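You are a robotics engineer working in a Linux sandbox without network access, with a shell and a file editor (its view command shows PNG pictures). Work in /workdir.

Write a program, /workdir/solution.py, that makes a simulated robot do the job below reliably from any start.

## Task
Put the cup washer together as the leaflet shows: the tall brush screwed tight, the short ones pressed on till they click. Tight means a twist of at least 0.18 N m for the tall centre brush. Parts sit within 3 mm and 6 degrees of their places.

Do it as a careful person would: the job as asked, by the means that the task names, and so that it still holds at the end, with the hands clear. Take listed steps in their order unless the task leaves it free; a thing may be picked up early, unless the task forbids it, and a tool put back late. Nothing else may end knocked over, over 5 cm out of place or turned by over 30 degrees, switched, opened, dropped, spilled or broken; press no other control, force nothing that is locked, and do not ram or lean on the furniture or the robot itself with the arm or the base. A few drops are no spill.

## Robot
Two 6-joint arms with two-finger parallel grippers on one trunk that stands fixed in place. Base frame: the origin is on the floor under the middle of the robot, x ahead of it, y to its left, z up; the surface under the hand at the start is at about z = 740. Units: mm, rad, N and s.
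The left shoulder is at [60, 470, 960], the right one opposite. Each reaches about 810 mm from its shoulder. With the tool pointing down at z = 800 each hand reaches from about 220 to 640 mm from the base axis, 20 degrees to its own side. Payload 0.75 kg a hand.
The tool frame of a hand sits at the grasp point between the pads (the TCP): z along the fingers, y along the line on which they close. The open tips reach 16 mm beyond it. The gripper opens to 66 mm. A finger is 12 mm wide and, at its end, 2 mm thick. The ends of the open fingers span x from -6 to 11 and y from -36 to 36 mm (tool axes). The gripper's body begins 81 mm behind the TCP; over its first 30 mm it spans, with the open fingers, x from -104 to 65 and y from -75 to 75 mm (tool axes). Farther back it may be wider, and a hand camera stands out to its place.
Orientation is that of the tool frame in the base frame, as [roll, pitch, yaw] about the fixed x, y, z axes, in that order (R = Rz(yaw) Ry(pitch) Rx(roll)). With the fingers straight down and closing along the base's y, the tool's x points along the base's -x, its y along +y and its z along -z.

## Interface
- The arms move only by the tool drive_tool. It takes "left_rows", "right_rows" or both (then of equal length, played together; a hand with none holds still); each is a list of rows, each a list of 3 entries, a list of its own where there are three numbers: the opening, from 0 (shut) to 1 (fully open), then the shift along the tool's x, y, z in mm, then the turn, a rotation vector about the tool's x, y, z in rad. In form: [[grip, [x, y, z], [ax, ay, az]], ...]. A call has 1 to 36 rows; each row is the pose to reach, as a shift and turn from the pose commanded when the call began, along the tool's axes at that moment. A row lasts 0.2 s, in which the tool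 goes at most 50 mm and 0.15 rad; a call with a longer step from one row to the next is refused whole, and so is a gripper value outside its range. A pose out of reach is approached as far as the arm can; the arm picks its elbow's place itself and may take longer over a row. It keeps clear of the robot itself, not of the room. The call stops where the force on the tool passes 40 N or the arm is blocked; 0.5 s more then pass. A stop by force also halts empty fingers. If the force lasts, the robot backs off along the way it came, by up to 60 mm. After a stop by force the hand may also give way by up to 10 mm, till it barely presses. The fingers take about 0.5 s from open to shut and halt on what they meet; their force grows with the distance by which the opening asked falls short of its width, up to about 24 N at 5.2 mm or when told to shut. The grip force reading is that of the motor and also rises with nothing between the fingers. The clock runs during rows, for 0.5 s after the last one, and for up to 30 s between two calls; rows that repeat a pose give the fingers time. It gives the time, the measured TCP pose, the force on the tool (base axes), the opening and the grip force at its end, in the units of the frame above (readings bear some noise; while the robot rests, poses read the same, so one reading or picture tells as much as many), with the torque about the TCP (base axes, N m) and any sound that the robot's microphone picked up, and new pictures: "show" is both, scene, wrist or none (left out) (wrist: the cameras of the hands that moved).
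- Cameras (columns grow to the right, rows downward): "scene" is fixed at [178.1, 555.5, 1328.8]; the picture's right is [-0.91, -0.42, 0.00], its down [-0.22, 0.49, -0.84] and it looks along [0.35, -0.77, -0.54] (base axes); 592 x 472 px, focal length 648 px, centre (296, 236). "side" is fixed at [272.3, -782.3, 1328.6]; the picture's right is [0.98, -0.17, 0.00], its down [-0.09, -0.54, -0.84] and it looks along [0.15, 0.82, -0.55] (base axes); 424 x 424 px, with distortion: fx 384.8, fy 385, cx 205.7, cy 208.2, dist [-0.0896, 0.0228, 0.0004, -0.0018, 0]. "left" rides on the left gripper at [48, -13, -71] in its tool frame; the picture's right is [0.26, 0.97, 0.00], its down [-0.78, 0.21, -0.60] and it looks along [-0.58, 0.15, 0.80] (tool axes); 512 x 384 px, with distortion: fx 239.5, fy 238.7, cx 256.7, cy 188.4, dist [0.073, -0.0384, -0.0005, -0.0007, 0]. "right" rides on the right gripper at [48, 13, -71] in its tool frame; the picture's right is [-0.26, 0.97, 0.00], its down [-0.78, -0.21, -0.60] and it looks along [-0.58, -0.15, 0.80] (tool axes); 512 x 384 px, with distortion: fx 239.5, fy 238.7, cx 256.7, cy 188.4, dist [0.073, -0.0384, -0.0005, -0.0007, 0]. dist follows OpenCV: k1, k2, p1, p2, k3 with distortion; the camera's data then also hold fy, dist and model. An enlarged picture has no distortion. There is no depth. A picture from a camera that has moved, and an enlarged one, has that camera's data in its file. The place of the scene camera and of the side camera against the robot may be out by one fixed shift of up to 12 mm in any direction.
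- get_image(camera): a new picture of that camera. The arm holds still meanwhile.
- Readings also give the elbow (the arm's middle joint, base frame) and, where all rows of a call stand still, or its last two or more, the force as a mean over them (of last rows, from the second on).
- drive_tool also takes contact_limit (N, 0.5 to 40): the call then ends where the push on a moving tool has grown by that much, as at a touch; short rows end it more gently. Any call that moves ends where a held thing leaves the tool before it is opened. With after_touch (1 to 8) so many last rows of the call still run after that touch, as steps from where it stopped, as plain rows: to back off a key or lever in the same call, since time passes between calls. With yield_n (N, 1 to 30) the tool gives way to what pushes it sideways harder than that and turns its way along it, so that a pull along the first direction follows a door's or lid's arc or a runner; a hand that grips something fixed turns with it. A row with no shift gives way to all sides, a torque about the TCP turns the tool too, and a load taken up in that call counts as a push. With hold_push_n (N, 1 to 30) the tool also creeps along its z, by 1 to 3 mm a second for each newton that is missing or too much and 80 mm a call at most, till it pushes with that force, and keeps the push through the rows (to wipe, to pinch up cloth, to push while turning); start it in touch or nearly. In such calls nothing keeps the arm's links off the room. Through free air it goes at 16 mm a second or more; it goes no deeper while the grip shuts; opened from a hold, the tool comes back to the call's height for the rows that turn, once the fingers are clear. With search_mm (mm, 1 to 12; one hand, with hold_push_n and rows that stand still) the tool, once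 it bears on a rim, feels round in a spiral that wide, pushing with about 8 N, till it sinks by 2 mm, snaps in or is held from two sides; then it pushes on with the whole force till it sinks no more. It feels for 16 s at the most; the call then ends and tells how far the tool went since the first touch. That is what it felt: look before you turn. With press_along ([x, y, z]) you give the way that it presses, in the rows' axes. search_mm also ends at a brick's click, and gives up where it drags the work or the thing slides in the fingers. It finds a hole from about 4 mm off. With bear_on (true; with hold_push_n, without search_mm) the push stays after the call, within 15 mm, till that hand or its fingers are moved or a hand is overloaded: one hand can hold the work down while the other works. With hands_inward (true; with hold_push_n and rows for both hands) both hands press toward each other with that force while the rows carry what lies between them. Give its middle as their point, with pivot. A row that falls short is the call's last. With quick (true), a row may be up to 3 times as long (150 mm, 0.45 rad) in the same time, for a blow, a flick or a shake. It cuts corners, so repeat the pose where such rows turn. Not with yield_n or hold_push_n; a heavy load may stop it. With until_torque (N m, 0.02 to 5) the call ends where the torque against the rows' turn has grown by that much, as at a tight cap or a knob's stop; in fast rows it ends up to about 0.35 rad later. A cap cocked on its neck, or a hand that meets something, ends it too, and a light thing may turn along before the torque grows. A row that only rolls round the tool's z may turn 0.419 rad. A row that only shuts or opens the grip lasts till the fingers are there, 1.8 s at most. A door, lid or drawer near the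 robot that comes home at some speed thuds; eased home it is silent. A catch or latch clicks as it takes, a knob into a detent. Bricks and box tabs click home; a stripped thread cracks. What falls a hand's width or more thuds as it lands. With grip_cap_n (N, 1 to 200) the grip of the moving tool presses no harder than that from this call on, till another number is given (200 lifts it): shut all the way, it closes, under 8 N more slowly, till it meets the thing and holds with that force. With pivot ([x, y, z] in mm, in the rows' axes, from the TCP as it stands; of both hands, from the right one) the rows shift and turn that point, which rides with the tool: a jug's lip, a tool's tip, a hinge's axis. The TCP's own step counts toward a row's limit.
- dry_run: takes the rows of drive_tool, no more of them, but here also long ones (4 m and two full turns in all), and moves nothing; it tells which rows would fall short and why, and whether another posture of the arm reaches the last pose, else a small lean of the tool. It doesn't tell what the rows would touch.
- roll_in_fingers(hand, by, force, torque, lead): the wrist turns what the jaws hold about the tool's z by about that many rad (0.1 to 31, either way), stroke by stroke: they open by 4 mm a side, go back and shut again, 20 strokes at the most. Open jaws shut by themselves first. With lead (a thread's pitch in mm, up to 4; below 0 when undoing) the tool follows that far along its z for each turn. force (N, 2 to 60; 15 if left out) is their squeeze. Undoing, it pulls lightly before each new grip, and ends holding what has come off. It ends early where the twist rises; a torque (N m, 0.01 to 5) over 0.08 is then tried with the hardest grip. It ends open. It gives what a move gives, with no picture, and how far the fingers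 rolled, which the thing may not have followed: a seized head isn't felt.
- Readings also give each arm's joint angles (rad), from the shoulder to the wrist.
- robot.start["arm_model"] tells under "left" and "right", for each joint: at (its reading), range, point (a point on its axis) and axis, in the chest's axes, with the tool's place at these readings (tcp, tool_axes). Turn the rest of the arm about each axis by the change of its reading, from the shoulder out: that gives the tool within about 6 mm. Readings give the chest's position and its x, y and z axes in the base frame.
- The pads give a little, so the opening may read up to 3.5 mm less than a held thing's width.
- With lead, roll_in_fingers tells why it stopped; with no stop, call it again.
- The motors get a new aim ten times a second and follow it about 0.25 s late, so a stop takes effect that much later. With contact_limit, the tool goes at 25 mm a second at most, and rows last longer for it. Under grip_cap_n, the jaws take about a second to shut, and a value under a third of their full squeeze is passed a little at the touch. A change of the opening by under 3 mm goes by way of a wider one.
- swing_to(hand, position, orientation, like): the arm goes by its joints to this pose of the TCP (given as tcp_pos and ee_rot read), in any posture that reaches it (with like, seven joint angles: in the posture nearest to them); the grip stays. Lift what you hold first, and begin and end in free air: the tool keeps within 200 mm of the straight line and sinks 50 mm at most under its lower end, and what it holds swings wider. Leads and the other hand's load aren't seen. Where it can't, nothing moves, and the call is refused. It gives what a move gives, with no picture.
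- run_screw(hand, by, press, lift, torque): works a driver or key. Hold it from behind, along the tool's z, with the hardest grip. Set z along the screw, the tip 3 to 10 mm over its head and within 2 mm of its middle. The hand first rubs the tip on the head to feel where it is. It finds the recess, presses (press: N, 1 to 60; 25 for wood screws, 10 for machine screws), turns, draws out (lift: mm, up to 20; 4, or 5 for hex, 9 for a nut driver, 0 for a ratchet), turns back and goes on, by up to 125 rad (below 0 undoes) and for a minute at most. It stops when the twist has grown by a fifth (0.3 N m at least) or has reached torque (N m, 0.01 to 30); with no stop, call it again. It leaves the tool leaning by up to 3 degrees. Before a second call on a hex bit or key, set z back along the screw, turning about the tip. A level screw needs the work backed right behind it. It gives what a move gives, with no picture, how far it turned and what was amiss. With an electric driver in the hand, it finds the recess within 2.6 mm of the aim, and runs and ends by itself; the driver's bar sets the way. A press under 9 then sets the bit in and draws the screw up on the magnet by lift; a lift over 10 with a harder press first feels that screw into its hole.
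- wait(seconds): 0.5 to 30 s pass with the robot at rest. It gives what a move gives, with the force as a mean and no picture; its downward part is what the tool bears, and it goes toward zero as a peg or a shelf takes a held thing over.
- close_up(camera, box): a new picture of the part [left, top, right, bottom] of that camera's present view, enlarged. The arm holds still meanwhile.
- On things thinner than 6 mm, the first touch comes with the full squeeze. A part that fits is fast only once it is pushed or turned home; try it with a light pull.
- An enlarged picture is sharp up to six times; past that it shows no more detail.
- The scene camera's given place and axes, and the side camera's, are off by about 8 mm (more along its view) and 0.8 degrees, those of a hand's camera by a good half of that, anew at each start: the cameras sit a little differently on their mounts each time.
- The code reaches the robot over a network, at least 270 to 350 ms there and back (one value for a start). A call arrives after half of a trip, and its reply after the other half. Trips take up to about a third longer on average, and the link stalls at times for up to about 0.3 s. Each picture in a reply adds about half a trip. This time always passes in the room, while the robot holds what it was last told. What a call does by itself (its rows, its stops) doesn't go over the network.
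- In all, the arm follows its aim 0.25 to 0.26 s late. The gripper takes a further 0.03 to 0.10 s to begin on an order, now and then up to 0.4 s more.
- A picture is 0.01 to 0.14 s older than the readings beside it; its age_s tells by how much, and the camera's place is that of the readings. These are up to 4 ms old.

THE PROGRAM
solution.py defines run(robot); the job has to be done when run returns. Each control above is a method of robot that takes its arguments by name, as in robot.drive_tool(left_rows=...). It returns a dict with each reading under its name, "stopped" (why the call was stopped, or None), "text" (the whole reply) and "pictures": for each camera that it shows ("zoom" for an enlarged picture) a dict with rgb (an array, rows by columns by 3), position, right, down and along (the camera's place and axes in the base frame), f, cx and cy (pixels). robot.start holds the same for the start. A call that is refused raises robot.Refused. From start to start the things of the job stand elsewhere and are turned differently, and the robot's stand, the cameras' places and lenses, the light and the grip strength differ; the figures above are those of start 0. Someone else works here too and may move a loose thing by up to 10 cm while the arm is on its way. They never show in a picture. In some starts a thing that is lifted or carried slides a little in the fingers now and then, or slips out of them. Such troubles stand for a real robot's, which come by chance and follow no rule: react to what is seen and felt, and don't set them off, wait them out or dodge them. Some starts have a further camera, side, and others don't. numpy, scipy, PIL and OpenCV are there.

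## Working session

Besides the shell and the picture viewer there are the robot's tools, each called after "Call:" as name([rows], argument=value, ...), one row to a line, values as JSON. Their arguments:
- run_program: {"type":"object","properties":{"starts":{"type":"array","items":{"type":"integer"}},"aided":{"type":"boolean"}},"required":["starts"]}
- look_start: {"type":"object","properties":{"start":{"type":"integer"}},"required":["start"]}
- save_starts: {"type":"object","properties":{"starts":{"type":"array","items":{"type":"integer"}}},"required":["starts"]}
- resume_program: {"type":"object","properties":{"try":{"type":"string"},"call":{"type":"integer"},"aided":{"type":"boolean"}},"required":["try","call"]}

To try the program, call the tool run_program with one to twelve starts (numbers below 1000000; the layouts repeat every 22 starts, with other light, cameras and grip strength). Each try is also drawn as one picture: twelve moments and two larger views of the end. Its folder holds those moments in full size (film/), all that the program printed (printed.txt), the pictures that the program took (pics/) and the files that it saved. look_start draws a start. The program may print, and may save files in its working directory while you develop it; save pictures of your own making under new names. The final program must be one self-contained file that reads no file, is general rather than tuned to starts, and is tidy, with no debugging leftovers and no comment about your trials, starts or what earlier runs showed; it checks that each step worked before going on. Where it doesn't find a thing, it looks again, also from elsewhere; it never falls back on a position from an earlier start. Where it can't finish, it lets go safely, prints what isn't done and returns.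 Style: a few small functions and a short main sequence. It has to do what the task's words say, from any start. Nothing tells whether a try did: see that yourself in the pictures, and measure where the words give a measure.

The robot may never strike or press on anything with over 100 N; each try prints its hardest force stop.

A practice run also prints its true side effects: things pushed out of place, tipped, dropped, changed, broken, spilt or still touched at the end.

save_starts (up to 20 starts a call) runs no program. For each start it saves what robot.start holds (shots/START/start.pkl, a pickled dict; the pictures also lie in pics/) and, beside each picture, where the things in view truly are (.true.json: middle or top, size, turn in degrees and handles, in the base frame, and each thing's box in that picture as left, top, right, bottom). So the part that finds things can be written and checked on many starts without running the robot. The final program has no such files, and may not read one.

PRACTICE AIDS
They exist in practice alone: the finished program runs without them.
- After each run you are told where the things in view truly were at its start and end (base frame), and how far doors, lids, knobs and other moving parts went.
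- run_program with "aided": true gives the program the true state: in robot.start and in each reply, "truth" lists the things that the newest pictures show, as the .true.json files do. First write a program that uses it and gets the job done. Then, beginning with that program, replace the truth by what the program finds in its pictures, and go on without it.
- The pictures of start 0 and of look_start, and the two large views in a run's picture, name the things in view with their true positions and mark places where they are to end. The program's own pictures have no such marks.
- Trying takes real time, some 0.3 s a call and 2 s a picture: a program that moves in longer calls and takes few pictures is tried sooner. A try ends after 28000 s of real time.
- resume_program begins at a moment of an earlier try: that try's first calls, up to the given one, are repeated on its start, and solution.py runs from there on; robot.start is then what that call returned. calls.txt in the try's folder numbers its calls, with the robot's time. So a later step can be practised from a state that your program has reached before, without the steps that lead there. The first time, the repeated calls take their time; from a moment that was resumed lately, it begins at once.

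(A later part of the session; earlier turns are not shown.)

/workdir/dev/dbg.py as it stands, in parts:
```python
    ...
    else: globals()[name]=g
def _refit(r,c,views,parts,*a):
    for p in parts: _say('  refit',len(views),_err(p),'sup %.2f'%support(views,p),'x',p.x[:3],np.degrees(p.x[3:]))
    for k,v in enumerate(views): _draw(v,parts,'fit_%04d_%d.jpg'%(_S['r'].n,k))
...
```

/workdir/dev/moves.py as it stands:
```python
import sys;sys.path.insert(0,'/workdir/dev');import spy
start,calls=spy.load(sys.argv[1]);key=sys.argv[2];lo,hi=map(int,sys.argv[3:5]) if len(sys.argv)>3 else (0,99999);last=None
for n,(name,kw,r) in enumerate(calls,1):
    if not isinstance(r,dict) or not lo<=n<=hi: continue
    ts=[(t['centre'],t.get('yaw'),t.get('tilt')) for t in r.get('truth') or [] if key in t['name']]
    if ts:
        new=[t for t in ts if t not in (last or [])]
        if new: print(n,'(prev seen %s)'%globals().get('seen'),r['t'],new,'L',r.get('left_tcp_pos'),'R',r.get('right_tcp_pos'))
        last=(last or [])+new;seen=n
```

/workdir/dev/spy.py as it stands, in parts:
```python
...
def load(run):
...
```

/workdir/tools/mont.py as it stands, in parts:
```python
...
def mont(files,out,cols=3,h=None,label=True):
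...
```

Call:
run_program(starts=[7,11,9,0,1,2,3,5], aided=true)

```text
start 7: the program ran to its end; ended at 857 s after 308 calls; force stops 0; side effects: none; picture: runs/017_start7/film.png
truly, at the start (base frame, mm): cup washer foot middle [485.0, -65.0, 759.0], turned -90.0 degrees; splash pan middle [326.0, -200.0, 749.0], turned -70.0 degrees; tie ring middle [308.0, -15.0, 746.0], turned -45.0 degrees; tall centre brush middle [410.0, 110.0, 821.0], turned 90.0 degrees; short side brush middle [276.0, 136.0, 806.0], turned 27.0 degrees; short side brush middle [336.0, 110.0, 806.0], turned 90.0 degrees; short side brush middle [484.0, 127.0, 806.0], turned -21.0 degrees; short side brush middle [573.0, 26.0, 760.0], turned -165.0 degrees; brush rack middle [410.0, 110.0, 750.0], turned -90.0 degrees; noodle box middle [335.0, -350.0, 757.0], turned -2.0 degrees
truly, at the end (base frame, mm): cup washer foot middle [485.0, -65.0, 759.0], turned -90.0 degrees; splash pan middle [326.0, -200.0, 749.0], turned -70.0 degrees; tie ring middle [306.0, -14.0, 746.0], turned -44.0 degrees; tall centre brush middle [410.0, 110.0, 821.0], turned 90.0 degrees; short side brush middle [276.0, 136.0, 806.0], turned 27.0 degrees; short side brush middle [336.0, 110.0, 806.0], turned 90.0 degrees; short side brush middle [484.0, 127.0, 806.0], turned -21.0 degrees; short side brush middle [573.0, 26.0, 760.0], turned -165.0 degrees; brush rack middle [410.0, 110.0, 750.0], turned -90.0 degrees; noodle box middle [335.0, -350.0, 757.0], turned -2.0 degrees; mustard tub middle [485.0, -350.0, 760.0], turned -90.0 degrees; cup washer leaflet middle [698.0, -91.0, 873.0], turned -89.0 degrees; broth pack middle [315.0, -445.0, 772.0], turned -84.0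 degrees; kimchi jar middle [450.0, -440.0, 770.0], turned -90.0 degrees
truly, parts that move: brown carton left wall turns from 90 (shut) to 0 (open) degrees: 2 at the start, 2 to 2 on the way, 2 at the end; brown carton left bottom flap turns from 90 (shut) to 0 (open) degrees: 0 at the start, 0 to 0 on the way, 0 at the end; brown carton front bottom flap turns from 90 (shut) to 0 (open) degrees: 0 at the start, 0 to 0 on the way, 0 at the end; brown carton left top flap turns from 90 (shut) to 0 (open) degrees: 0 at the start, 0 to 0 on the way, 0 at the end; brown carton front top flap turns from 90 (shut) to 0 (open) degrees: 0 at the start, 0 to 0 on the way, 0 at the end

start 11: the program ran to its end; ended at 949 s after 359 calls; force stops 0; side effects: none; picture: runs/017_start11/film.png
truly, at the start (base frame, mm): cup washer foot middle [535.0, -115.0, 759.0], turned -90.0 degrees; splash pan middle [383.0, -250.0, 749.0], turned -77.0 degrees; tie ring middle [358.0, -65.0, 746.0], turned -45.0 degrees; tall centre brush middle [460.0, 60.0, 821.0], turned 90.0 degrees; short side brush middle [293.0, 105.0, 798.0], turned 158.0 degrees; short side brush middle [386.0, 60.0, 806.0], turned 90.0 degrees; short side brush middle [544.0, -21.0, 772.0], turned 36.0 degrees; short side brush middle [613.0, 74.0, 806.0], turned 75.0 degrees; brush rack middle [460.0, 60.0, 750.0], turned -90.0 degrees; noodle box middle [385.0, -400.0, 757.0], turned -2.0 degrees; broth pack middle [365.0, -495.0, 772.0], turned -84.0 degrees
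truly, at the end (base frame, mm): cup washer foot middle [535.0, -115.0, 759.0], turned -90.0 degrees; splash pan middle [383.0, -250.0, 749.0], turned -77.0 degrees; tie ring middle [549.0, -292.0, 746.0], turned -88.0 degrees; tall centre brush middle [460.0, 60.0, 821.0], turned 90.0 degrees; short side brush middle [293.0, 105.0, 798.0], turned 158.0 degrees; short side brush middle [386.0, 60.0, 806.0], turned 90.0 degrees; short side brush middle [622.0, -5.0, 760.0], turned -170.0 degrees; short side brush middle [613.0, 74.0, 806.0], turned 75.0 degrees; cup washer leaflet middle [745.0, -135.0, 873.0], turned -90.0 degrees; brush rack middle [460.0, 60.0, 750.0], turned -90.0 degrees; mustard tub middle [535.0, -400.0, 760.0], turned -90.0 degrees; noodle box middle [385.0, -400.0, 757.0], turned -2.0 degrees; kimchi jar middle [500.0, -490.0, 770.0], turned -90.0 degrees; broth pack middle [365.0, -495.0, 772.0], turned -84.0 degrees
truly, parts that move: brown carton left bottom flap turns from 90 (shut) to 0 (open) degrees: 0 at the start, 0 to 0 on the way, 0 at the end; brown carton left wall turns from 90 (shut) to 0 (open) degrees: 2 at the start, 2 to 2 on the way, 2 at the end; brown carton front bottom flap turns from 90 (shut) to 0 (open) degrees: 0 at the start, 0 to 0 on the way, 0 at the end; brown carton left top flap turns from 90 (shut) to 0 (open) degrees: 0 at the start, 0 to 0 on the way, 0 at the end; brown carton front top flap turns from 90 (shut) to 0 (open) degrees: 0 at the start, 0 to 0 on the way, 0 at the end

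start 9: the program ran to its end; ended at 568 s after 231 calls; force stops 0; side effects: washer pan is still touched; picture: runs/017_start9/film.png
truly, at the start (base frame, mm): cup washer foot middle [526.0, -33.0, 759.0], turned -92.0 degrees; splash pan middle [375.0, -140.0, 749.0], turned -78.0 degrees; tie ring middle [348.0, 40.0, 746.0], turned -1.0 degrees; tall centre brush middle [499.0, 172.0, 821.0], turned 94.0 degrees; short side brush middle [292.0, 200.0, 798.0], turned -67.0 degrees; short side brush middle [401.0, 180.0, 806.0], turned -41.0 degrees; short side brush middle [515.0, 94.0, 798.0], turned 173.0 degrees; short side brush middle [713.0, 179.0, 798.0], turned 48.0 degrees; brush rack middle [460.0, 160.0, 750.0], turned -90.0 degrees; noodle box middle [385.0, -300.0, 757.0], turned -2.0 degrees; broth pack middle [365.0, -395.0, 772.0], turned -84.0 degrees
truly, at the end (base frame, mm): cup washer foot middle [376.0, 40.0, 759.0], turned -95.0 degrees; splash pan middle [376.0, 40.0, 807.0], turned -95.0 degrees; tie ring middle [527.0, -201.0, 746.0], turned -89.0 degrees; tall centre brush middle [499.0, 172.0, 821.0], turned 94.0 degrees; short side brush middle [292.0, 200.0, 798.0], turned -67.0 degrees; short side brush middle [401.0, 180.0, 806.0], turned -41.0 degrees; short side brush middle [591.0, 85.0, 798.0], turned 173.0 degrees; short side brush middle [713.0, 179.0, 798.0], turned 48.0 degrees; brush rack middle [460.0, 160.0, 750.0], turned -90.0 degrees; noodle box middle [385.0, -300.0, 757.0], turned -2.0 degrees; cup washer leaflet middle [729.0, -108.0, 873.0], turned -91.0 degrees; mustard tub middle [535.0, -300.0, 760.0], turned -90.0 degrees; kimchi jar middle [500.0, -390.0, 770.0], turned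 -90.0 degrees; broth pack middle [365.0, -395.0, 772.0], turned -84.0 degrees
truly, parts that move: brown carton left bottom flap turns from 90 (shut) to 0 (open) degrees: 0 at the start, 0 to 0 on the way, 0 at the end; brown carton left wall turns from 90 (shut) to 0 (open) degrees: 2 at the start, 2 to 2 on the way, 2 at the end; brown carton front bottom flap turns from 90 (shut) to 0 (open) degrees: 0 at the start, 0 to 0 on the way, 0 at the end; brown carton left top flap turns from 90 (shut) to 0 (open) degrees: 0 at the start, 0 to 0 on the way, 0 at the end; brown carton front top flap turns from 90 (shut) to 0 (open) degrees: 0 at the start, 0 to 0 on the way, 0 at the end

start 0: the program ran to its end; ended at 812 s after 299 calls; force stops 0; side effects: none; picture: runs/017_start0/film.png
truly, at the start (base frame, mm): cup washer foot middle [535.0, -115.0, 759.0], turned -90.0 degrees; splash pan middle [382.0, -254.0, 749.0], turned -83.0 degrees; tie ring middle [358.0, -65.0, 746.0], turned -45.0 degrees; tall centre brush middle [460.0, 60.0, 821.0], turned 90.0 degrees; short side brush middle [318.0, 60.0, 806.0], turned 90.0 degrees; short side brush middle [386.0, 60.0, 806.0], turned 90.0 degrees; short side brush middle [534.0, 60.0, 806.0], turned 90.0 degrees; short side brush middle [592.0, 105.0, 798.0], turned 3.0 degrees; brush rack middle [460.0, 60.0, 750.0], turned -90.0 degrees; noodle box middle [385.0, -400.0, 757.0], turned -2.0 degrees
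truly, at the end (base frame, mm): cup washer foot middle [535.0, -115.0, 759.0], turned -90.0 degrees; splash pan middle [382.0, -254.0, 749.0], turned -83.0 degrees; tie ring middle [555.0, -364.0, 770.0], turned -44.0 degrees; tall centre brush middle [460.0, 60.0, 821.0], turned 90.0 degrees; short side brush middle [318.0, 60.0, 806.0], turned 90.0 degrees; short side brush middle [386.0, 60.0, 806.0], turned 90.0 degrees; short side brush middle [534.0, 60.0, 806.0], turned 90.0 degrees; short side brush middle [592.0, 105.0, 798.0], turned 3.0 degrees; brush rack middle [460.0, 60.0, 750.0], turned -90.0 degrees; noodle box middle [385.0, -400.0, 757.0], turned -2.0 degrees; mustard tub middle [535.0, -400.0, 760.0], turned -90.0 degrees; cup washer leaflet middle [745.0, -135.0, 873.0], turned -90.0 degrees; broth pack middle [365.0, -495.0, 772.0], turned -84.0 degrees; kimchi jar middle [500.0, -490.0, 770.0], turned -90.0 degrees
truly, parts that move: brown carton left bottom flap turns from 90 (shut) to 0 (open) degrees: 0 at the start, 0 to 0 on the way, 0 at the end; brown carton left wall turns from 90 (shut) to 0 (open) degrees: 2 at the start, 2 to 2 on the way, 2 at the end; brown carton front bottom flap turns from 90 (shut) to 0 (open) degrees: 0 at the start, 0 to 0 on the way, 0 at the end; brown carton left top flap turns from 90 (shut) to 0 (open) degrees: 0 at the start, 0 to 0 on the way, 0 at the end

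start 1: the program ran to its end; ended at 483 s after 197 calls; force stops 0; side effects: washer pan is still touched; picture: runs/017_start1/film.png
truly, at the start (base frame, mm): cup washer foot middle [535.0, 35.0, 759.0], turned -90.0 degrees; splash pan middle [380.0, -84.0, 749.0], turned -85.0 degrees; tie ring middle [358.0, 85.0, 746.0], turned -45.0 degrees; tall centre brush middle [449.0, 235.0, 821.0], turned 91.0 degrees; short side brush middle [307.0, 233.0, 806.0], turned 91.0 degrees; short side brush middle [375.0, 234.0, 806.0], turned 91.0 degrees; short side brush middle [523.0, 236.0, 806.0], turned 91.0 degrees; short side brush middle [591.0, 237.0, 806.0], turned 91.0 degrees; brush rack middle [449.0, 235.0, 750.0], turned -89.0 degrees; noodle box middle [385.0, -250.0, 757.0], turned -2.0 degrees; broth pack middle [365.0, -345.0, 772.0], turned -84.0 degrees
truly, at the end (base frame, mm): cup washer foot middle [345.0, 100.0, 759.0], turned -92.0 degrees; splash pan middle [344.0, 98.0, 802.0], turned -92.0 degrees; tie ring middle [538.0, -136.0, 746.0], turned -86.0 degrees; tall centre brush middle [449.0, 235.0, 821.0], turned 91.0 degrees; short side brush middle [307.0, 233.0, 806.0], turned 91.0 degrees; short side brush middle [375.0, 234.0, 806.0], turned 91.0 degrees; short side brush middle [523.0, 236.0, 806.0], turned 91.0 degrees; short side brush middle [591.0, 237.0, 806.0], turned 91.0 degrees; brush rack middle [449.0, 235.0, 750.0], turned -89.0 degrees; noodle box middle [385.0, -250.0, 757.0], turned -2.0 degrees; mustard tub middle [535.0, -250.0, 760.0], turned -90.0 degrees; cup washer leaflet middle [740.0, -14.0, 873.0], turned -92.0 degrees; broth pack middle [365.0, -345.0, 772.0], turned -84.0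 degrees; kimchi jar middle [500.0, -340.0, 770.0], turned -90.0 degrees
truly, parts that move: brown carton left bottom flap turns from 90 (shut) to 0 (open) degrees: 0 at the start, 0 to 0 on the way, 0 at the end; brown carton front bottom flap turns from 90 (shut) to 0 (open) degrees: 0 at the start, 0 to 0 on the way, 0 at the end; brown carton left wall turns from 90 (shut) to 0 (open) degrees: 2 at the start, 2 to 2 on the way, 2 at the end; brown carton left top flap turns from 90 (shut) to 0 (open) degrees: 0 at the start, 0 to 0 on the way, 0 at the end; brown carton back bottom flap turns from 90 (shut) to 0 (open) degrees: 0 at the start, 0 to 0 on the way, 0 at the end; brown carton front top flap turns from 90 (shut) to 0 (open) degrees: 0 at the start, 0 to 0 on the way, 0 at the end; brown carton back top flap turns from 90 (shut) to 0 (open) degrees: 0 at the start, 0 to 0 on the way, 0 at the end

start 2: the program ran to its end; ended at 477 s after 188 calls; force stops 0; side effects: none; picture: runs/017_start2/film.png
truly, at the start (base frame, mm): cup washer foot middle [485.0, -15.0, 759.0], turned -90.0 degrees; splash pan middle [337.0, -162.0, 749.0], turned -87.0 degrees; tie ring middle [308.0, 35.0, 746.0], turned -45.0 degrees; tall centre brush middle [410.0, 160.0, 821.0], turned 90.0 degrees; short side brush middle [223.0, 168.0, 798.0], turned 101.0 degrees; short side brush middle [335.0, 205.0, 798.0], turned -97.0 degrees; short side brush middle [504.0, 200.0, 798.0], turned -123.0 degrees; short side brush middle [559.0, 113.0, 798.0], turned -93.0 degrees; brush rack middle [410.0, 160.0, 750.0], turned -90.0 degrees; noodle box middle [335.0, -300.0, 757.0], turned -2.0 degrees
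truly, at the end (base frame, mm): cup washer foot middle [364.0, 40.0, 759.0], turned -90.0 degrees; splash pan middle [338.0, -164.0, 749.0], turned -87.0 degrees; tie ring middle [504.0, -190.0, 746.0], turned -45.0 degrees; tall centre brush middle [410.0, 160.0, 821.0], turned 90.0 degrees; short side brush middle [223.0, 168.0, 798.0], turned 101.0 degrees; short side brush middle [335.0, 205.0, 798.0], turned -97.0 degrees; short side brush middle [504.0, 200.0, 798.0], turned -123.0 degrees; short side brush middle [559.0, 113.0, 798.0], turned -93.0 degrees; brush rack middle [410.0, 160.0, 750.0], turned -90.0 degrees; cup washer leaflet middle [695.0, -35.0, 873.0], turned -90.0 degrees; mustard tub middle [485.0, -300.0, 760.0], turned -90.0 degrees; noodle box middle [335.0, -300.0, 757.0], turned -2.0 degrees; kimchi jar middle [450.0, -390.0, 770.0], turned -90.0 degrees; broth pack middle [315.0, -395.0, 772.0], turned -84.0 degrees
truly, parts that move: brown carton left wall turns from 90 (shut) to 0 (open) degrees: 2 at the start, 2 to 2 on the way, 2 at the end; brown carton left bottom flap turns from 90 (shut) to 0 (open) degrees: 0 at the start, 0 to 0 on the way, 0 at the end; brown carton front bottom flap turns from 90 (shut) to 0 (open) degrees: 0 at the start, 0 to 0 on the way, 0 at the end; brown carton left top flap turns from 90 (shut) to 0 (open) degrees: 0 at the start, 0 to 0 on the way, 0 at the end; brown carton front top flap turns from 90 (shut) to 0 (open) degrees: 0 at the start, 0 to 0 on the way, 0 at the end

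start 3: the program ran to its end; ended at 480 s after 197 calls; force stops 0; side effects: washer pan is still touched; picture: runs/017_start3/film.png
truly, at the start (base frame, mm): cup washer foot middle [535.0, -115.0, 759.0], turned -90.0 degrees; splash pan middle [363.0, -245.0, 749.0], turned -79.0 degrees; tie ring middle [358.0, -65.0, 746.0], turned -45.0 degrees; tall centre brush middle [460.0, 60.0, 821.0], turned 90.0 degrees; short side brush middle [288.0, 106.0, 798.0], turned -157.0 degrees; short side brush middle [386.0, 60.0, 806.0], turned 90.0 degrees; short side brush middle [537.0, 40.0, 806.0], turned -122.0 degrees; short side brush middle [592.0, 105.0, 798.0], turned -23.0 degrees; noodle box middle [385.0, -400.0, 757.0], turned -2.0 degrees; brush rack middle [460.0, 60.0, 750.0], turned -90.0 degrees
truly, at the end (base frame, mm): cup washer foot middle [340.0, -58.0, 759.0], turned -91.0 degrees; splash pan middle [340.0, -57.0, 804.0], turned -91.0 degrees; tie ring middle [526.0, -295.0, 746.0], turned -41.0 degrees; tall centre brush middle [460.0, 60.0, 821.0], turned 90.0 degrees; short side brush middle [288.0, 106.0, 798.0], turned -157.0 degrees; short side brush middle [386.0, 60.0, 806.0], turned 90.0 degrees; short side brush middle [537.0, 40.0, 806.0], turned -122.0 degrees; short side brush middle [592.0, 105.0, 798.0], turned -23.0 degrees; brush rack middle [460.0, 60.0, 750.0], turned -90.0 degrees; noodle box middle [385.0, -400.0, 757.0], turned -2.0 degrees; mustard tub middle [535.0, -400.0, 760.0], turned -90.0 degrees; cup washer leaflet middle [744.0, -110.0, 873.0], turned -90.0 degrees; broth pack middle [365.0, -495.0, 772.0], turned -84.0 degrees; kimchi jar middle [500.0, -490.0, 770.0], turned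 -90.0 degrees
truly, parts that move: brown carton left bottom flap turns from 90 (shut) to 0 (open) degrees: 0 at the start, 0 to 0 on the way, 0 at the end; brown carton left wall turns from 90 (shut) to 0 (open) degrees: 2 at the start, 2 to 2 on the way, 2 at the end; brown carton front bottom flap turns from 90 (shut) to 0 (open) degrees: 0 at the start, 0 to 0 on the way, 0 at the end; brown carton left top flap turns from 90 (shut) to 0 (open) degrees: 0 at the start, 0 to 0 on the way, 0 at the end

start 5: the program ran to its end; ended at 873 s after 311 calls; force stops 0; side effects: none; picture: runs/017_start5/film.png
truly, at the start (base frame, mm): cup washer foot middle [535.0, 35.0, 759.0], turned -90.0 degrees; splash pan middle [363.0, -96.0, 749.0], turned -77.0 degrees; tie ring middle [358.0, 85.0, 746.0], turned -45.0 degrees; tall centre brush middle [460.0, 210.0, 821.0], turned 90.0 degrees; short side brush middle [278.0, 232.0, 798.0], turned 132.0 degrees; short side brush middle [386.0, 210.0, 806.0], turned 90.0 degrees; short side brush middle [529.0, 185.0, 806.0], turned -66.0 degrees; short side brush middle [609.0, 184.0, 806.0], turned 65.0 degrees; brush rack middle [460.0, 210.0, 750.0], turned -90.0 degrees; noodle box middle [385.0, -250.0, 757.0], turned -2.0 degrees; mustard tub middle [535.0, -250.0, 760.0], turned -90.0 degrees; broth pack middle [365.0, -345.0, 772.0], turned -84.0 degrees; kimchi jar middle [500.0, -340.0, 770.0], turned -90.0 degrees; cup washer leaflet middle [745.0, 15.0, 873.0], turned -90.0 degrees
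truly, at the end (base frame, mm): cup washer foot middle [535.0, 35.0, 759.0], turned -90.0 degrees; splash pan middle [363.0, -96.0, 749.0], turned -77.0 degrees; tie ring middle [356.0, 84.0, 746.0], turned -43.0 degrees; tall centre brush middle [460.0, 210.0, 821.0], turned 90.0 degrees; short side brush middle [278.0, 232.0, 798.0], turned 132.0 degrees; short side brush middle [386.0, 210.0, 806.0], turned 90.0 degrees; short side brush middle [529.0, 185.0, 806.0], turned -66.0 degrees; short side brush middle [609.0, 184.0, 806.0], turned 65.0 degrees; brush rack middle [460.0, 210.0, 750.0], turned -90.0 degrees; noodle box middle [385.0, -250.0, 757.0], turned -2.0 degrees; mustard tub middle [535.0, -250.0, 760.0], turned -90.0 degrees; cup washer leaflet middle [745.0, 15.0, 873.0], turned -90.0 degrees; broth pack middle [365.0, -345.0, 772.0], turned -84.0 degrees; kimchi jar middle [500.0, -340.0, 770.0], turned -90.0 degrees
truly, parts that move: brown carton left bottom flap turns from 90 (shut) to 0 (open) degrees: 0 at the start, 0 to 0 on the way, 0 at the end; brown carton front bottom flap turns from 90 (shut) to 0 (open) degrees: 0 at the start, 0 to 0 on the way, 0 at the end; brown carton left wall turns from 90 (shut) to 0 (open) degrees: 2 at the start, 2 to 2 on the way, 2 at the end; brown carton left top flap turns from 90 (shut) to 0 (open) degrees: 0 at the start, 0 to 0 on the way, 0 at the end; brown carton back bottom flap turns from 90 (shut) to 0 (open) degrees: 0 at the start, 0 to 0 on the way, 0 at the end; brown carton front top flap turns from 90 (shut) to 0 (open) degrees: 0 at the start, 0 to 0 on the way, 0 at the end; brown carton back top flap turns from 90 (shut) to 0 (open) degrees: 0 at the start, 0 to 0 on the way, 0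 at the end; brown carton back wall turns from 90 (shut) to 0 (open) degrees: 178 at the start, 178 to 178 on the way, 178 at the end
```

```bash
cd /workdir; for d in runs/017*; do echo $d; grep -E "Mishap|Stopped|together|END|Error|REFUSED|stop|pop|thud|Exit" $d/out.txt | cut -c1-170; done
```

```text
runs/017_start0
Mishap: the tie ring is not where it should be
Mishap: of the parts I find only: foot, pan, tall, short, short, short
Mishap: of the parts I find only: foot, pan, tall, short, short
SystemExit
#299 t=812 END real 1335 {'swing_to': 4, 'drive_tool': 849, 'close_up': 114}
runs/017_start1
TypeError: _refit() got an unexpected keyword argument 'least'
#197 t=482 END real 695 {'swing_to': 4, 'drive_tool': 478, 'close_up': 47}
runs/017_start11
   #151 t=381.1 stopped in row 7 (right hand): the held thing left the tool; the commanded pose is now the measured one
Mishap: the short brush is not in the fingers
Mishap: the fingers do not get round the foot
Mishap: the fingers do not get round the foot
SystemExit
#359 t=949 END real 1366 {'swing_to': 4, 'drive_tool': 944, 'close_up': 112}
runs/017_start2
   #183 t=466.2 stopped in row 12 (right hand): the held thing left the tool; the commanded pose is now the measured one
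TypeError: _refit() got an unexpected keyword argument 'least'
#188 t=476 END real 738 {'swing_to': 3, 'drive_tool': 516, 'close_up': 52}
runs/017_start3
TypeError: _refit() got an unexpected keyword argument 'least'
#197 t=480 END real 719 {'swing_to': 4, 'drive_tool': 537, 'close_up': 51}
runs/017_start5
Mishap: the tie ring is not in the fingers
   #104 t=293.4 stopped in row 1 (right hand): the held thing left the tool; the commanded pose is now the measured one
Mishap: the fingers do not get round the tie ring
Mishap: the fingers do not get round the tie ring
SystemExit
#311 t=872 END real 1144 {'swing_to': 4, 'drive_tool': 823, 'close_up': 113}
runs/017_start7
   #102 t=282.3 stopped in row 12 (right hand): the held thing left the tool; the commanded pose is now the measured one
Mishap: the tie ring is not in the fingers
Mishap: the fingers do not get round the tie ring
Mishap: the fingers do not get round the tie ring
SystemExit
#308 t=857 END real 1295 {'swing_to': 5, 'drive_tool': 930, 'close_up': 113}
runs/017_start9
TypeError: _refit() got an unexpected keyword argument 'least'
#231 t=568 END real 804 {'swing_to': 4, 'drive_tool': 573, 'close_up': 55}
```

```bash
cd /workdir && sed -i 's/def _refit(r,c,views,parts,\*a):/def _refit(r,c,views,parts,*a,**k):/' dev/dbg.py; for s in 5 7; do echo == $s; grep -v "found\|^      \[" runs/017_start$s/out.txt | head -15 | cut -c1-170; done; echo == 2; tail -32 runs/017_start2/out.txt | grep "#" | cut -c1-170; python - <<'E'
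import sys;sys.path.insert(0,'/workdir/dev');import spy
for s,a,b in ((5,102,105),(7,100,104),(2,181,185)):
    start,calls=spy.load('runs/017_start%d'%s)
    for n in range(a,b+1): k=calls[n-1][1];r=calls[n-1][2];print(s,n,r['t'],len(k.get('right_rows',[])),r['right_tcp_pos'],r['right_force'],r['right_width'],r['right_finger_force'],r['stopped'],[t['centre'] for t in r['truth'] if ('pan' if s==2 else 'ring') in t['name']])
E
```

```text
== 5
#0 t=0 STEP bring_foot_near real 0
#89 t=229 GRASP ring right eff 0.44 [357.  30. 758.] -> [ 525. -202.  758.] tilt 0.00 0.00
#95 t=276   refit 1 ring [356.8  84.3 746.2] tilt 0.1 err [-1.2 -0.7  0.2] truetilt 0 sup 0.60 x [-0.2  0.3  0.4] [ 0.  -0.   0.1]
#97 t=278   refit 1 ring [356.6  84.4 746.3] tilt 0.1 err [-1.4 -0.6  0.3] truetilt 0 sup 0.56 x [-0.1  0.2  0. ] [-0.  0. -0.]
#101 t=287   feel 0 short 2.0 [1.2 1.2 2. ] w 26.2
#102 t=289   width 5.6 22.8 off [-1.6  0.9 -1.6 -0.4 -0.2 -0.1]
Mishap: the tie ring is not in the fingers
   #104 t=293.4 stopped in row 1 (right hand): the held thing left the tool; the commanded pose is now the measured one
#197 t=538 GRASP ring right eff 0.44 [357.  29. 758.] -> [ 525. -202.  758.] tilt 0.00 0.00
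#203 t=574   refit 1 ring [354.9  82.6 745.7] tilt 0.0 err [-1.1 -1.4 -0.3] truetilt 0 sup 0.71 x [-0.4 -0.6 -0. ] [ 0.  -0.   0.1]
#205 t=577   refit 1 ring [355.3  82.4 746.2] tilt 0.0 err [-0.7 -1.6  0.2] truetilt 0 sup 0.66 x [0.4 0.1 0.5] [ 0. -0. -0.]
#206 t=582   feel 0 short 37.4 [ 4.5  7.6 37.4] w 26.1
#206 t=582   width 26.1 0.1 off [ -4.8   7.4 -37.4  -2.   -1.3   0. ]
Mishap: the fingers do not get round the tie ring
#299 t=822 GRASP ring right eff 0.44 [358.  29. 758.] -> [ 525. -202.  758.] tilt 0.00 0.00
== 7
#0 t=0 STEP bring_foot_near real 0
#89 t=224 GRASP ring right eff 0.32 [315. -66. 758.] -> [ 501. -290.  758.] tilt 0.00 0.00
#94 t=267   refit 1 ring [314.7 -12.1 745.8] tilt 0.1 err [ 6.7  2.9 -0.2] truetilt 0 sup 0.72 x [-0.1  0.1  0. ] [ 0.   0.  -0.1]
#96 t=269   refit 1 ring [315.4 -12.5 745.6] tilt 0.1 err [ 7.4  2.5 -0.4] truetilt 0 sup 0.68 x [ 0.7  0.2 -0.2] [-0.  -0.   0.1]
#100 t=278   feel 0 short -0.0 [ 0.3  0.2 -0. ] w 25.8
#101 t=279   width 5.2 31.8 off [-0.5 -0.1 -0.2  0.  -0.1  0.1]
   #102 t=282.3 stopped in row 12 (right hand): the held thing left the tool; the commanded pose is now the measured one
Mishap: the tie ring is not in the fingers
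#197 t=522 GRASP ring right eff 0.32 [315. -65. 758.] -> [ 501. -294.  758.] tilt 0.00 0.00
#202 t=564   refit 1 ring [313.1 -11.7 745.4] tilt 0.1 err [ 7.1  2.3 -0.6] truetilt 0 sup 0.78 x [ 0.2  0.2 -0.3] [ 0.   0.  -0.1]
#204 t=567   refit 1 ring [313.4 -11.3 745.6] tilt 0.1 err [ 7.4  2.7 -0.4] truetilt 0 sup 0.73 x [-0.   0.5  0.2] [ 0.1 -0.  -0. ]
#205 t=570   feel 0 short 20.6 [ 1.5  3.6 20.6] w 26.1
#205 t=570   width 26.1 0.0 off [ -1.6   3.5 -20.6  -1.1  -0.4   0.1]
Mishap: the fingers do not get round the tie ring
#297 t=802 GRASP ring right eff 0.32 [314. -65. 758.] -> [ 501. -294.  758.] tilt 0.00 0.00
== 2
#170 t=436 STEP mount pan real 702
#170 t=436 GRASP pan right eff 0.60 [ 401. -209.  762.] -> [416. -16. 778.] tilt 0.00 0.00
#175 t=450   refit 1 pan [ 342.1 -158.3  748.9] tilt 0.1 err [ 5.1  3.7 -0.1] truetilt 0 sup 0.76 x [ 0.3  0.4 -0.2] [ 0. -0. -0.]
#177 t=453   refit 1 pan [ 342.3 -158.6  748.8] tilt 0.1 err [ 5.3  3.4 -0.2] truetilt 0 sup 0.73 x [ 0.2 -0.3 -0.1] [-0. -0.  0.]
#181 t=461   feel 0 short -0.5 [-0.2 -0.7 -0.5] w 24.5
#182 t=463   width 2.2 23.7 off [ 0.6 -0.7  0.3  0.2  0.2  0.1]
   #183 t=466.2 stopped in row 12 (right hand): the held thing left the tool; the commanded pose is now the measured one
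#188 t=476 END real 738 {'swing_to': 3, 'drive_tool': 516, 'close_up': 52}
5 102 288.9 2 [357.0, 35.8, 762.9] [3.2, 4.4, 0.3] 5.6 22.8 None [[357.0, 86.0, 746.0]]
5 103 292.3 12 [356.4, 34.3, 797.0] [9.0, 14.1, -3.8] 0.0 18.1 None [[356.0, 84.0, 746.0]]
5 104 293.4 1 [355.9, 33.5, 795.5] [7.1, 12.6, 0.2] 0.0 17.9 stopped in row 1 (right hand): the held thing left the tool; the commanded pose is now the measured one [[356.0, 84.0, 746.0]]
5 105 294.9 2 [356.0, 33.5, 795.6] [-4.2, -8.2, -0.4] 11.9 0.0 None [[356.0, 84.0, 746.0]]
7 100 277.8 4 [313.8, -77.6, 757.4] [-0.9, -2.3, -0.9] 25.8 0.0 None [[308.0, -15.0, 746.0]]
7 101 279.2 2 [314.0, -77.9, 757.6] [-0.7, -3.2, 0.1] 5.2 31.8 None [[307.0, -15.0, 746.0]]
7 102 282.3 12 [313.6, -77.3, 796.7] [1.5, 1.5, 2.3] 0.0 25.0 stopped in row 12 (right hand): the held thing left the tool; the commanded pose is now the measured one [[306.0, -14.0, 746.0]]
7 103 283.9 4 [313.8, -77.0, 797.6] [2.3, 1.8, -4.1] 0.0 25.0 None [[306.0, -14.0, 746.0]]
7 104 285.0 1 [313.7, -76.5, 798.0] [-3.8, -3.7, -5.0] 0.0 25.3 None [[306.0, -14.0, 746.0]]
2 181 461.3 4 [395.4, -222.0, 762.0] [-2.7, -0.7, -2.4] 24.5 0.1 None [[337.0, -162.0, 749.0]]
2 182 462.8 2 [395.8, -222.3, 762.2] [-0.7, -1.9, 0.4] 2.2 23.7 None [[337.0, -162.0, 749.0]]
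2 183 466.2 12 [395.6, -222.7, 801.7] [-4.2, -4.0, -0.3] 0.0 16.9 stopped in row 12 (right hand): the held thing left the tool; the commanded pose is now the measured one [[338.0, -164.0, 749.0]]
2 184 467.9 4 [395.2, -221.4, 802.0] [0.3, 0.2, -5.6] 0.0 16.7 None [[338.0, -164.0, 749.0]]
2 185 469.6 4 [396.7, -219.4, 824.3] [-3.4, -2.4, -1.8] 0.0 17.2 None [[338.0, -164.0, 749.0]]
```

```bash
cd /workdir && grep -v "found\|^      \[" runs/017_start0/out.txt | head -10 | cut -c1-170; python dev/moves.py runs/017_start0 ring | cut -c1-75,100-; echo == 11; grep -v "^      \[" runs/017_start11/out.txt | sed -n 17,34p | cut -c1-150; python dev/moves.py runs/017_start11 short 140 156| cut -c1-200 | tail -5; python - <<'E'
import sys;sys.path.insert(0,'/workdir/tools');from mont import mont
import cv2,glob
mont([cv2.resize(cv2.imread(f),(512,384),interpolation=cv2.INTER_AREA) for f in sorted(glob.glob('/workdir/runs/017_start0/fit*'))[2:5]+sorted(glob.glob('/workdir/runs/017_start11/fit*'))[5:11]],'/workdir/tmp/a.png',3)
E
```

```text
#0 t=0 STEP bring_foot_near real 0
#89 t=225 GRASP ring right eff 0.29 [ 356. -120.  758.] -> [ 545. -414.  758.] tilt 0.00 0.00
#94 t=267   refit 1 ring [355.4 -65.8 746.2] tilt 0.2 err [-2.6 -0.8  0.2] truetilt 0 sup 0.64 x [0.1 0.5 0.2] [0.1 0.  0.1]
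#96 t=270   refit 1 ring [355.6 -65.7 746.1] tilt 0.3 err [-2.4 -0.7  0.1] truetilt 0 sup 0.58 x [ 0.2 -0.1 -0.1] [ 0.   0.1 -0.1]
#100 t=278   feel 0 short 0.0 [1.  1.2 0. ] w 26.0
#101 t=280   width 5.5 23.5 off [-1.   1.  -0.1 -0.2 -0.3  0. ]
#107 t=296   feel -15 short 36.0 [11.2  0.2 36. ] w 5.5
#121 t=327   refit 3 ring [ 552.9 -366.4  746. ] tilt 0.0 err [ -2.1  -2.4 -24. ] truetilt 22 sup 0.10 x [  1.7 -10.8  -0. ] [-0.   0.   0.4]
Mishap: the tie ring is not where it should be
Mishap: of the parts I find only: foot, pan, tall, short, short, short
1 (prev seen None) 2.0 [([358.0, -65.0, 746.0], -45.0, 0)] L [362.4, 489.5,1, 1074.6]
101 (prev seen 100) 279.5 [([357.0, -64.0, 746.0], -44.0, 0)] L [359.9, 48915.6, 762.2]
102 (prev seen 101) 282.8 [([356.0, -64.0, 785.0], -44.0, 0)] L [359.9, 48916.7, 801.0]
103 (prev seen 102) 284.4 [([356.0, -65.0, 799.0], -44.0, 0)] L [359.9, 48916.9, 815.0]
104 (prev seen 103) 287.5 [([486.0, -209.0, 799.0], -44.0, 0)] L [360.0, 48261.6, 813.9]
105 (prev seen 104) 290.3 [([544.0, -358.0, 800.0], -43.0, 0)] L [360.0, 48412.2, 814.7]
106 (prev seen 105) 292.2 [([548.0, -357.0, 786.0], -43.0, 1)] L [359.9, 48412.0, 799.4]
107 (prev seen 106) 295.6 [([557.0, -358.0, 787.0], -43.0, 6)] L [359.9, 48412.6, 798.3]
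109 (prev seen 108) 298.1 [([555.0, -364.0, 770.0], -44.0, 22)] L [359.9, 4-412.4, 799.0]
== 11
#138 t=356   refit 3 short [548.3 -22.8 772. ] tilt 68.5 err [ 4.3 -1.8  0. ] truetilt 69 sup 0.54 x [-1.6 -0.9  2.1] [-1.5  1.4 -0. ]
#138 t=356 GRASP short right eff 2.05 [550. -74. 798.] -> [ 715. -456.  855.] tilt 0.40 0.80
#143 t=367   refit 1 short [547.4 -22.8 772. ] tilt 68.5 err [ 3.4 -1.8  0. ] truetilt 69 sup 0.65 x [ 0.  -0.9  0. ] [-0.  0. -0.]
#145 t=369   refit 1 short [547.3 -22.5 772.8] tilt 68.5 err [ 3.3 -1.5  0.8] truetilt 69 sup 0.63 x [-0.9 -0.1 -0. ] [ 0. -0.  0.]
#149 t=378   feel 0 short 3.9 [0.7 0.5 4.5] w 32.2
#150 t=379   width 10.4 27.9 off [ 4.8  2.  -8.4 -0.4  0.3 -0.1]
   #151 t=381.1 stopped in row 7 (right hand): the held thing left the tool; the commanded pose is now the measured one
Mishap: the short brush is not in the fingers
#247 t=621   found foot [ 539.1 -116.7  759.4] tilt 0.3 err [ 4.1 -1.7  0.4] truetilt 0 sup 0.50
#247 t=621   found pan [ 387.1 -251.9  748.5] tilt 0.1 err [ 4.1 -1.9 -0.5] truetilt 0 sup 0.31
#247 t=621   found ring [ 553.5 -294.   745.4] tilt 0.1 err [ 4.5 -2.  -0.6] truetilt 0 sup 0.40
#247 t=621   found tall [462.6  57.4 822.8] tilt 0.2 err [ 2.6 -2.6  1.8] truetilt 0 sup 0.47
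#247 t=621   found short [389.1  57.5 807.3] tilt 0.3 err [ 3.1 -2.5  1.3] truetilt 0 sup 0.43
#247 t=621   found short [295.4 101.7 798.7] tilt 0.1 err [ 2.4 -3.3  0.7] truetilt 0 sup 0.36
#247 t=621   found short [616.3  72.1 807.4] tilt 0.0 err [ 3.3 -1.9  1.4] truetilt 0 sup 0.36
#247 t=621   found short [625.8  -5.3 760.5] tilt 89.9 err [ 3.8 -0.3  0.5] truetilt 90 sup 0.33
#247 t=621 GRASP foot right eff 1.87 [ 536. -120.  777.] -> [348. -66. 777.] tilt 0.61 0.60
#252 t=663   refit 1 foot [ 538.6 -117.3  758.7] tilt 0.3 err [ 3.6 -2.3 -0.3] truetilt 0 sup 0.74 x [-0.6 -0.6 -0.6] [ 0.1  0.1 -0.4]
140 (prev seen None) 362.7 [([293.0, 105.0, 798.0], 158.0, 0), ([386.0, 60.0, 806.0], 90.0, 0), ([544.0, -21.0, 772.0], 36.0, 69), ([613.0, 74.0, 806.0], 75.0, 0)] L [360.5, 490.7, 1061.4] R [545.8, -
150 (prev seen 149) 379.0 [([545.0, -21.0, 772.0], 30.0, 69)] L [360.5, 490.7, 1061.5] R [550.3, -74.4, 813.1]
151 (prev seen 150) 381.1 [([628.0, -4.0, 760.0], -170.0, 90)] L [360.5, 490.7, 1061.5] R [550.1, -73.2, 833.0]
152 (prev seen 151) 385.1 [([622.0, -5.0, 760.0], -170.0, 90)] L [360.5, 490.7, 1061.5] R [553.8, -72.2, 873.3]
```

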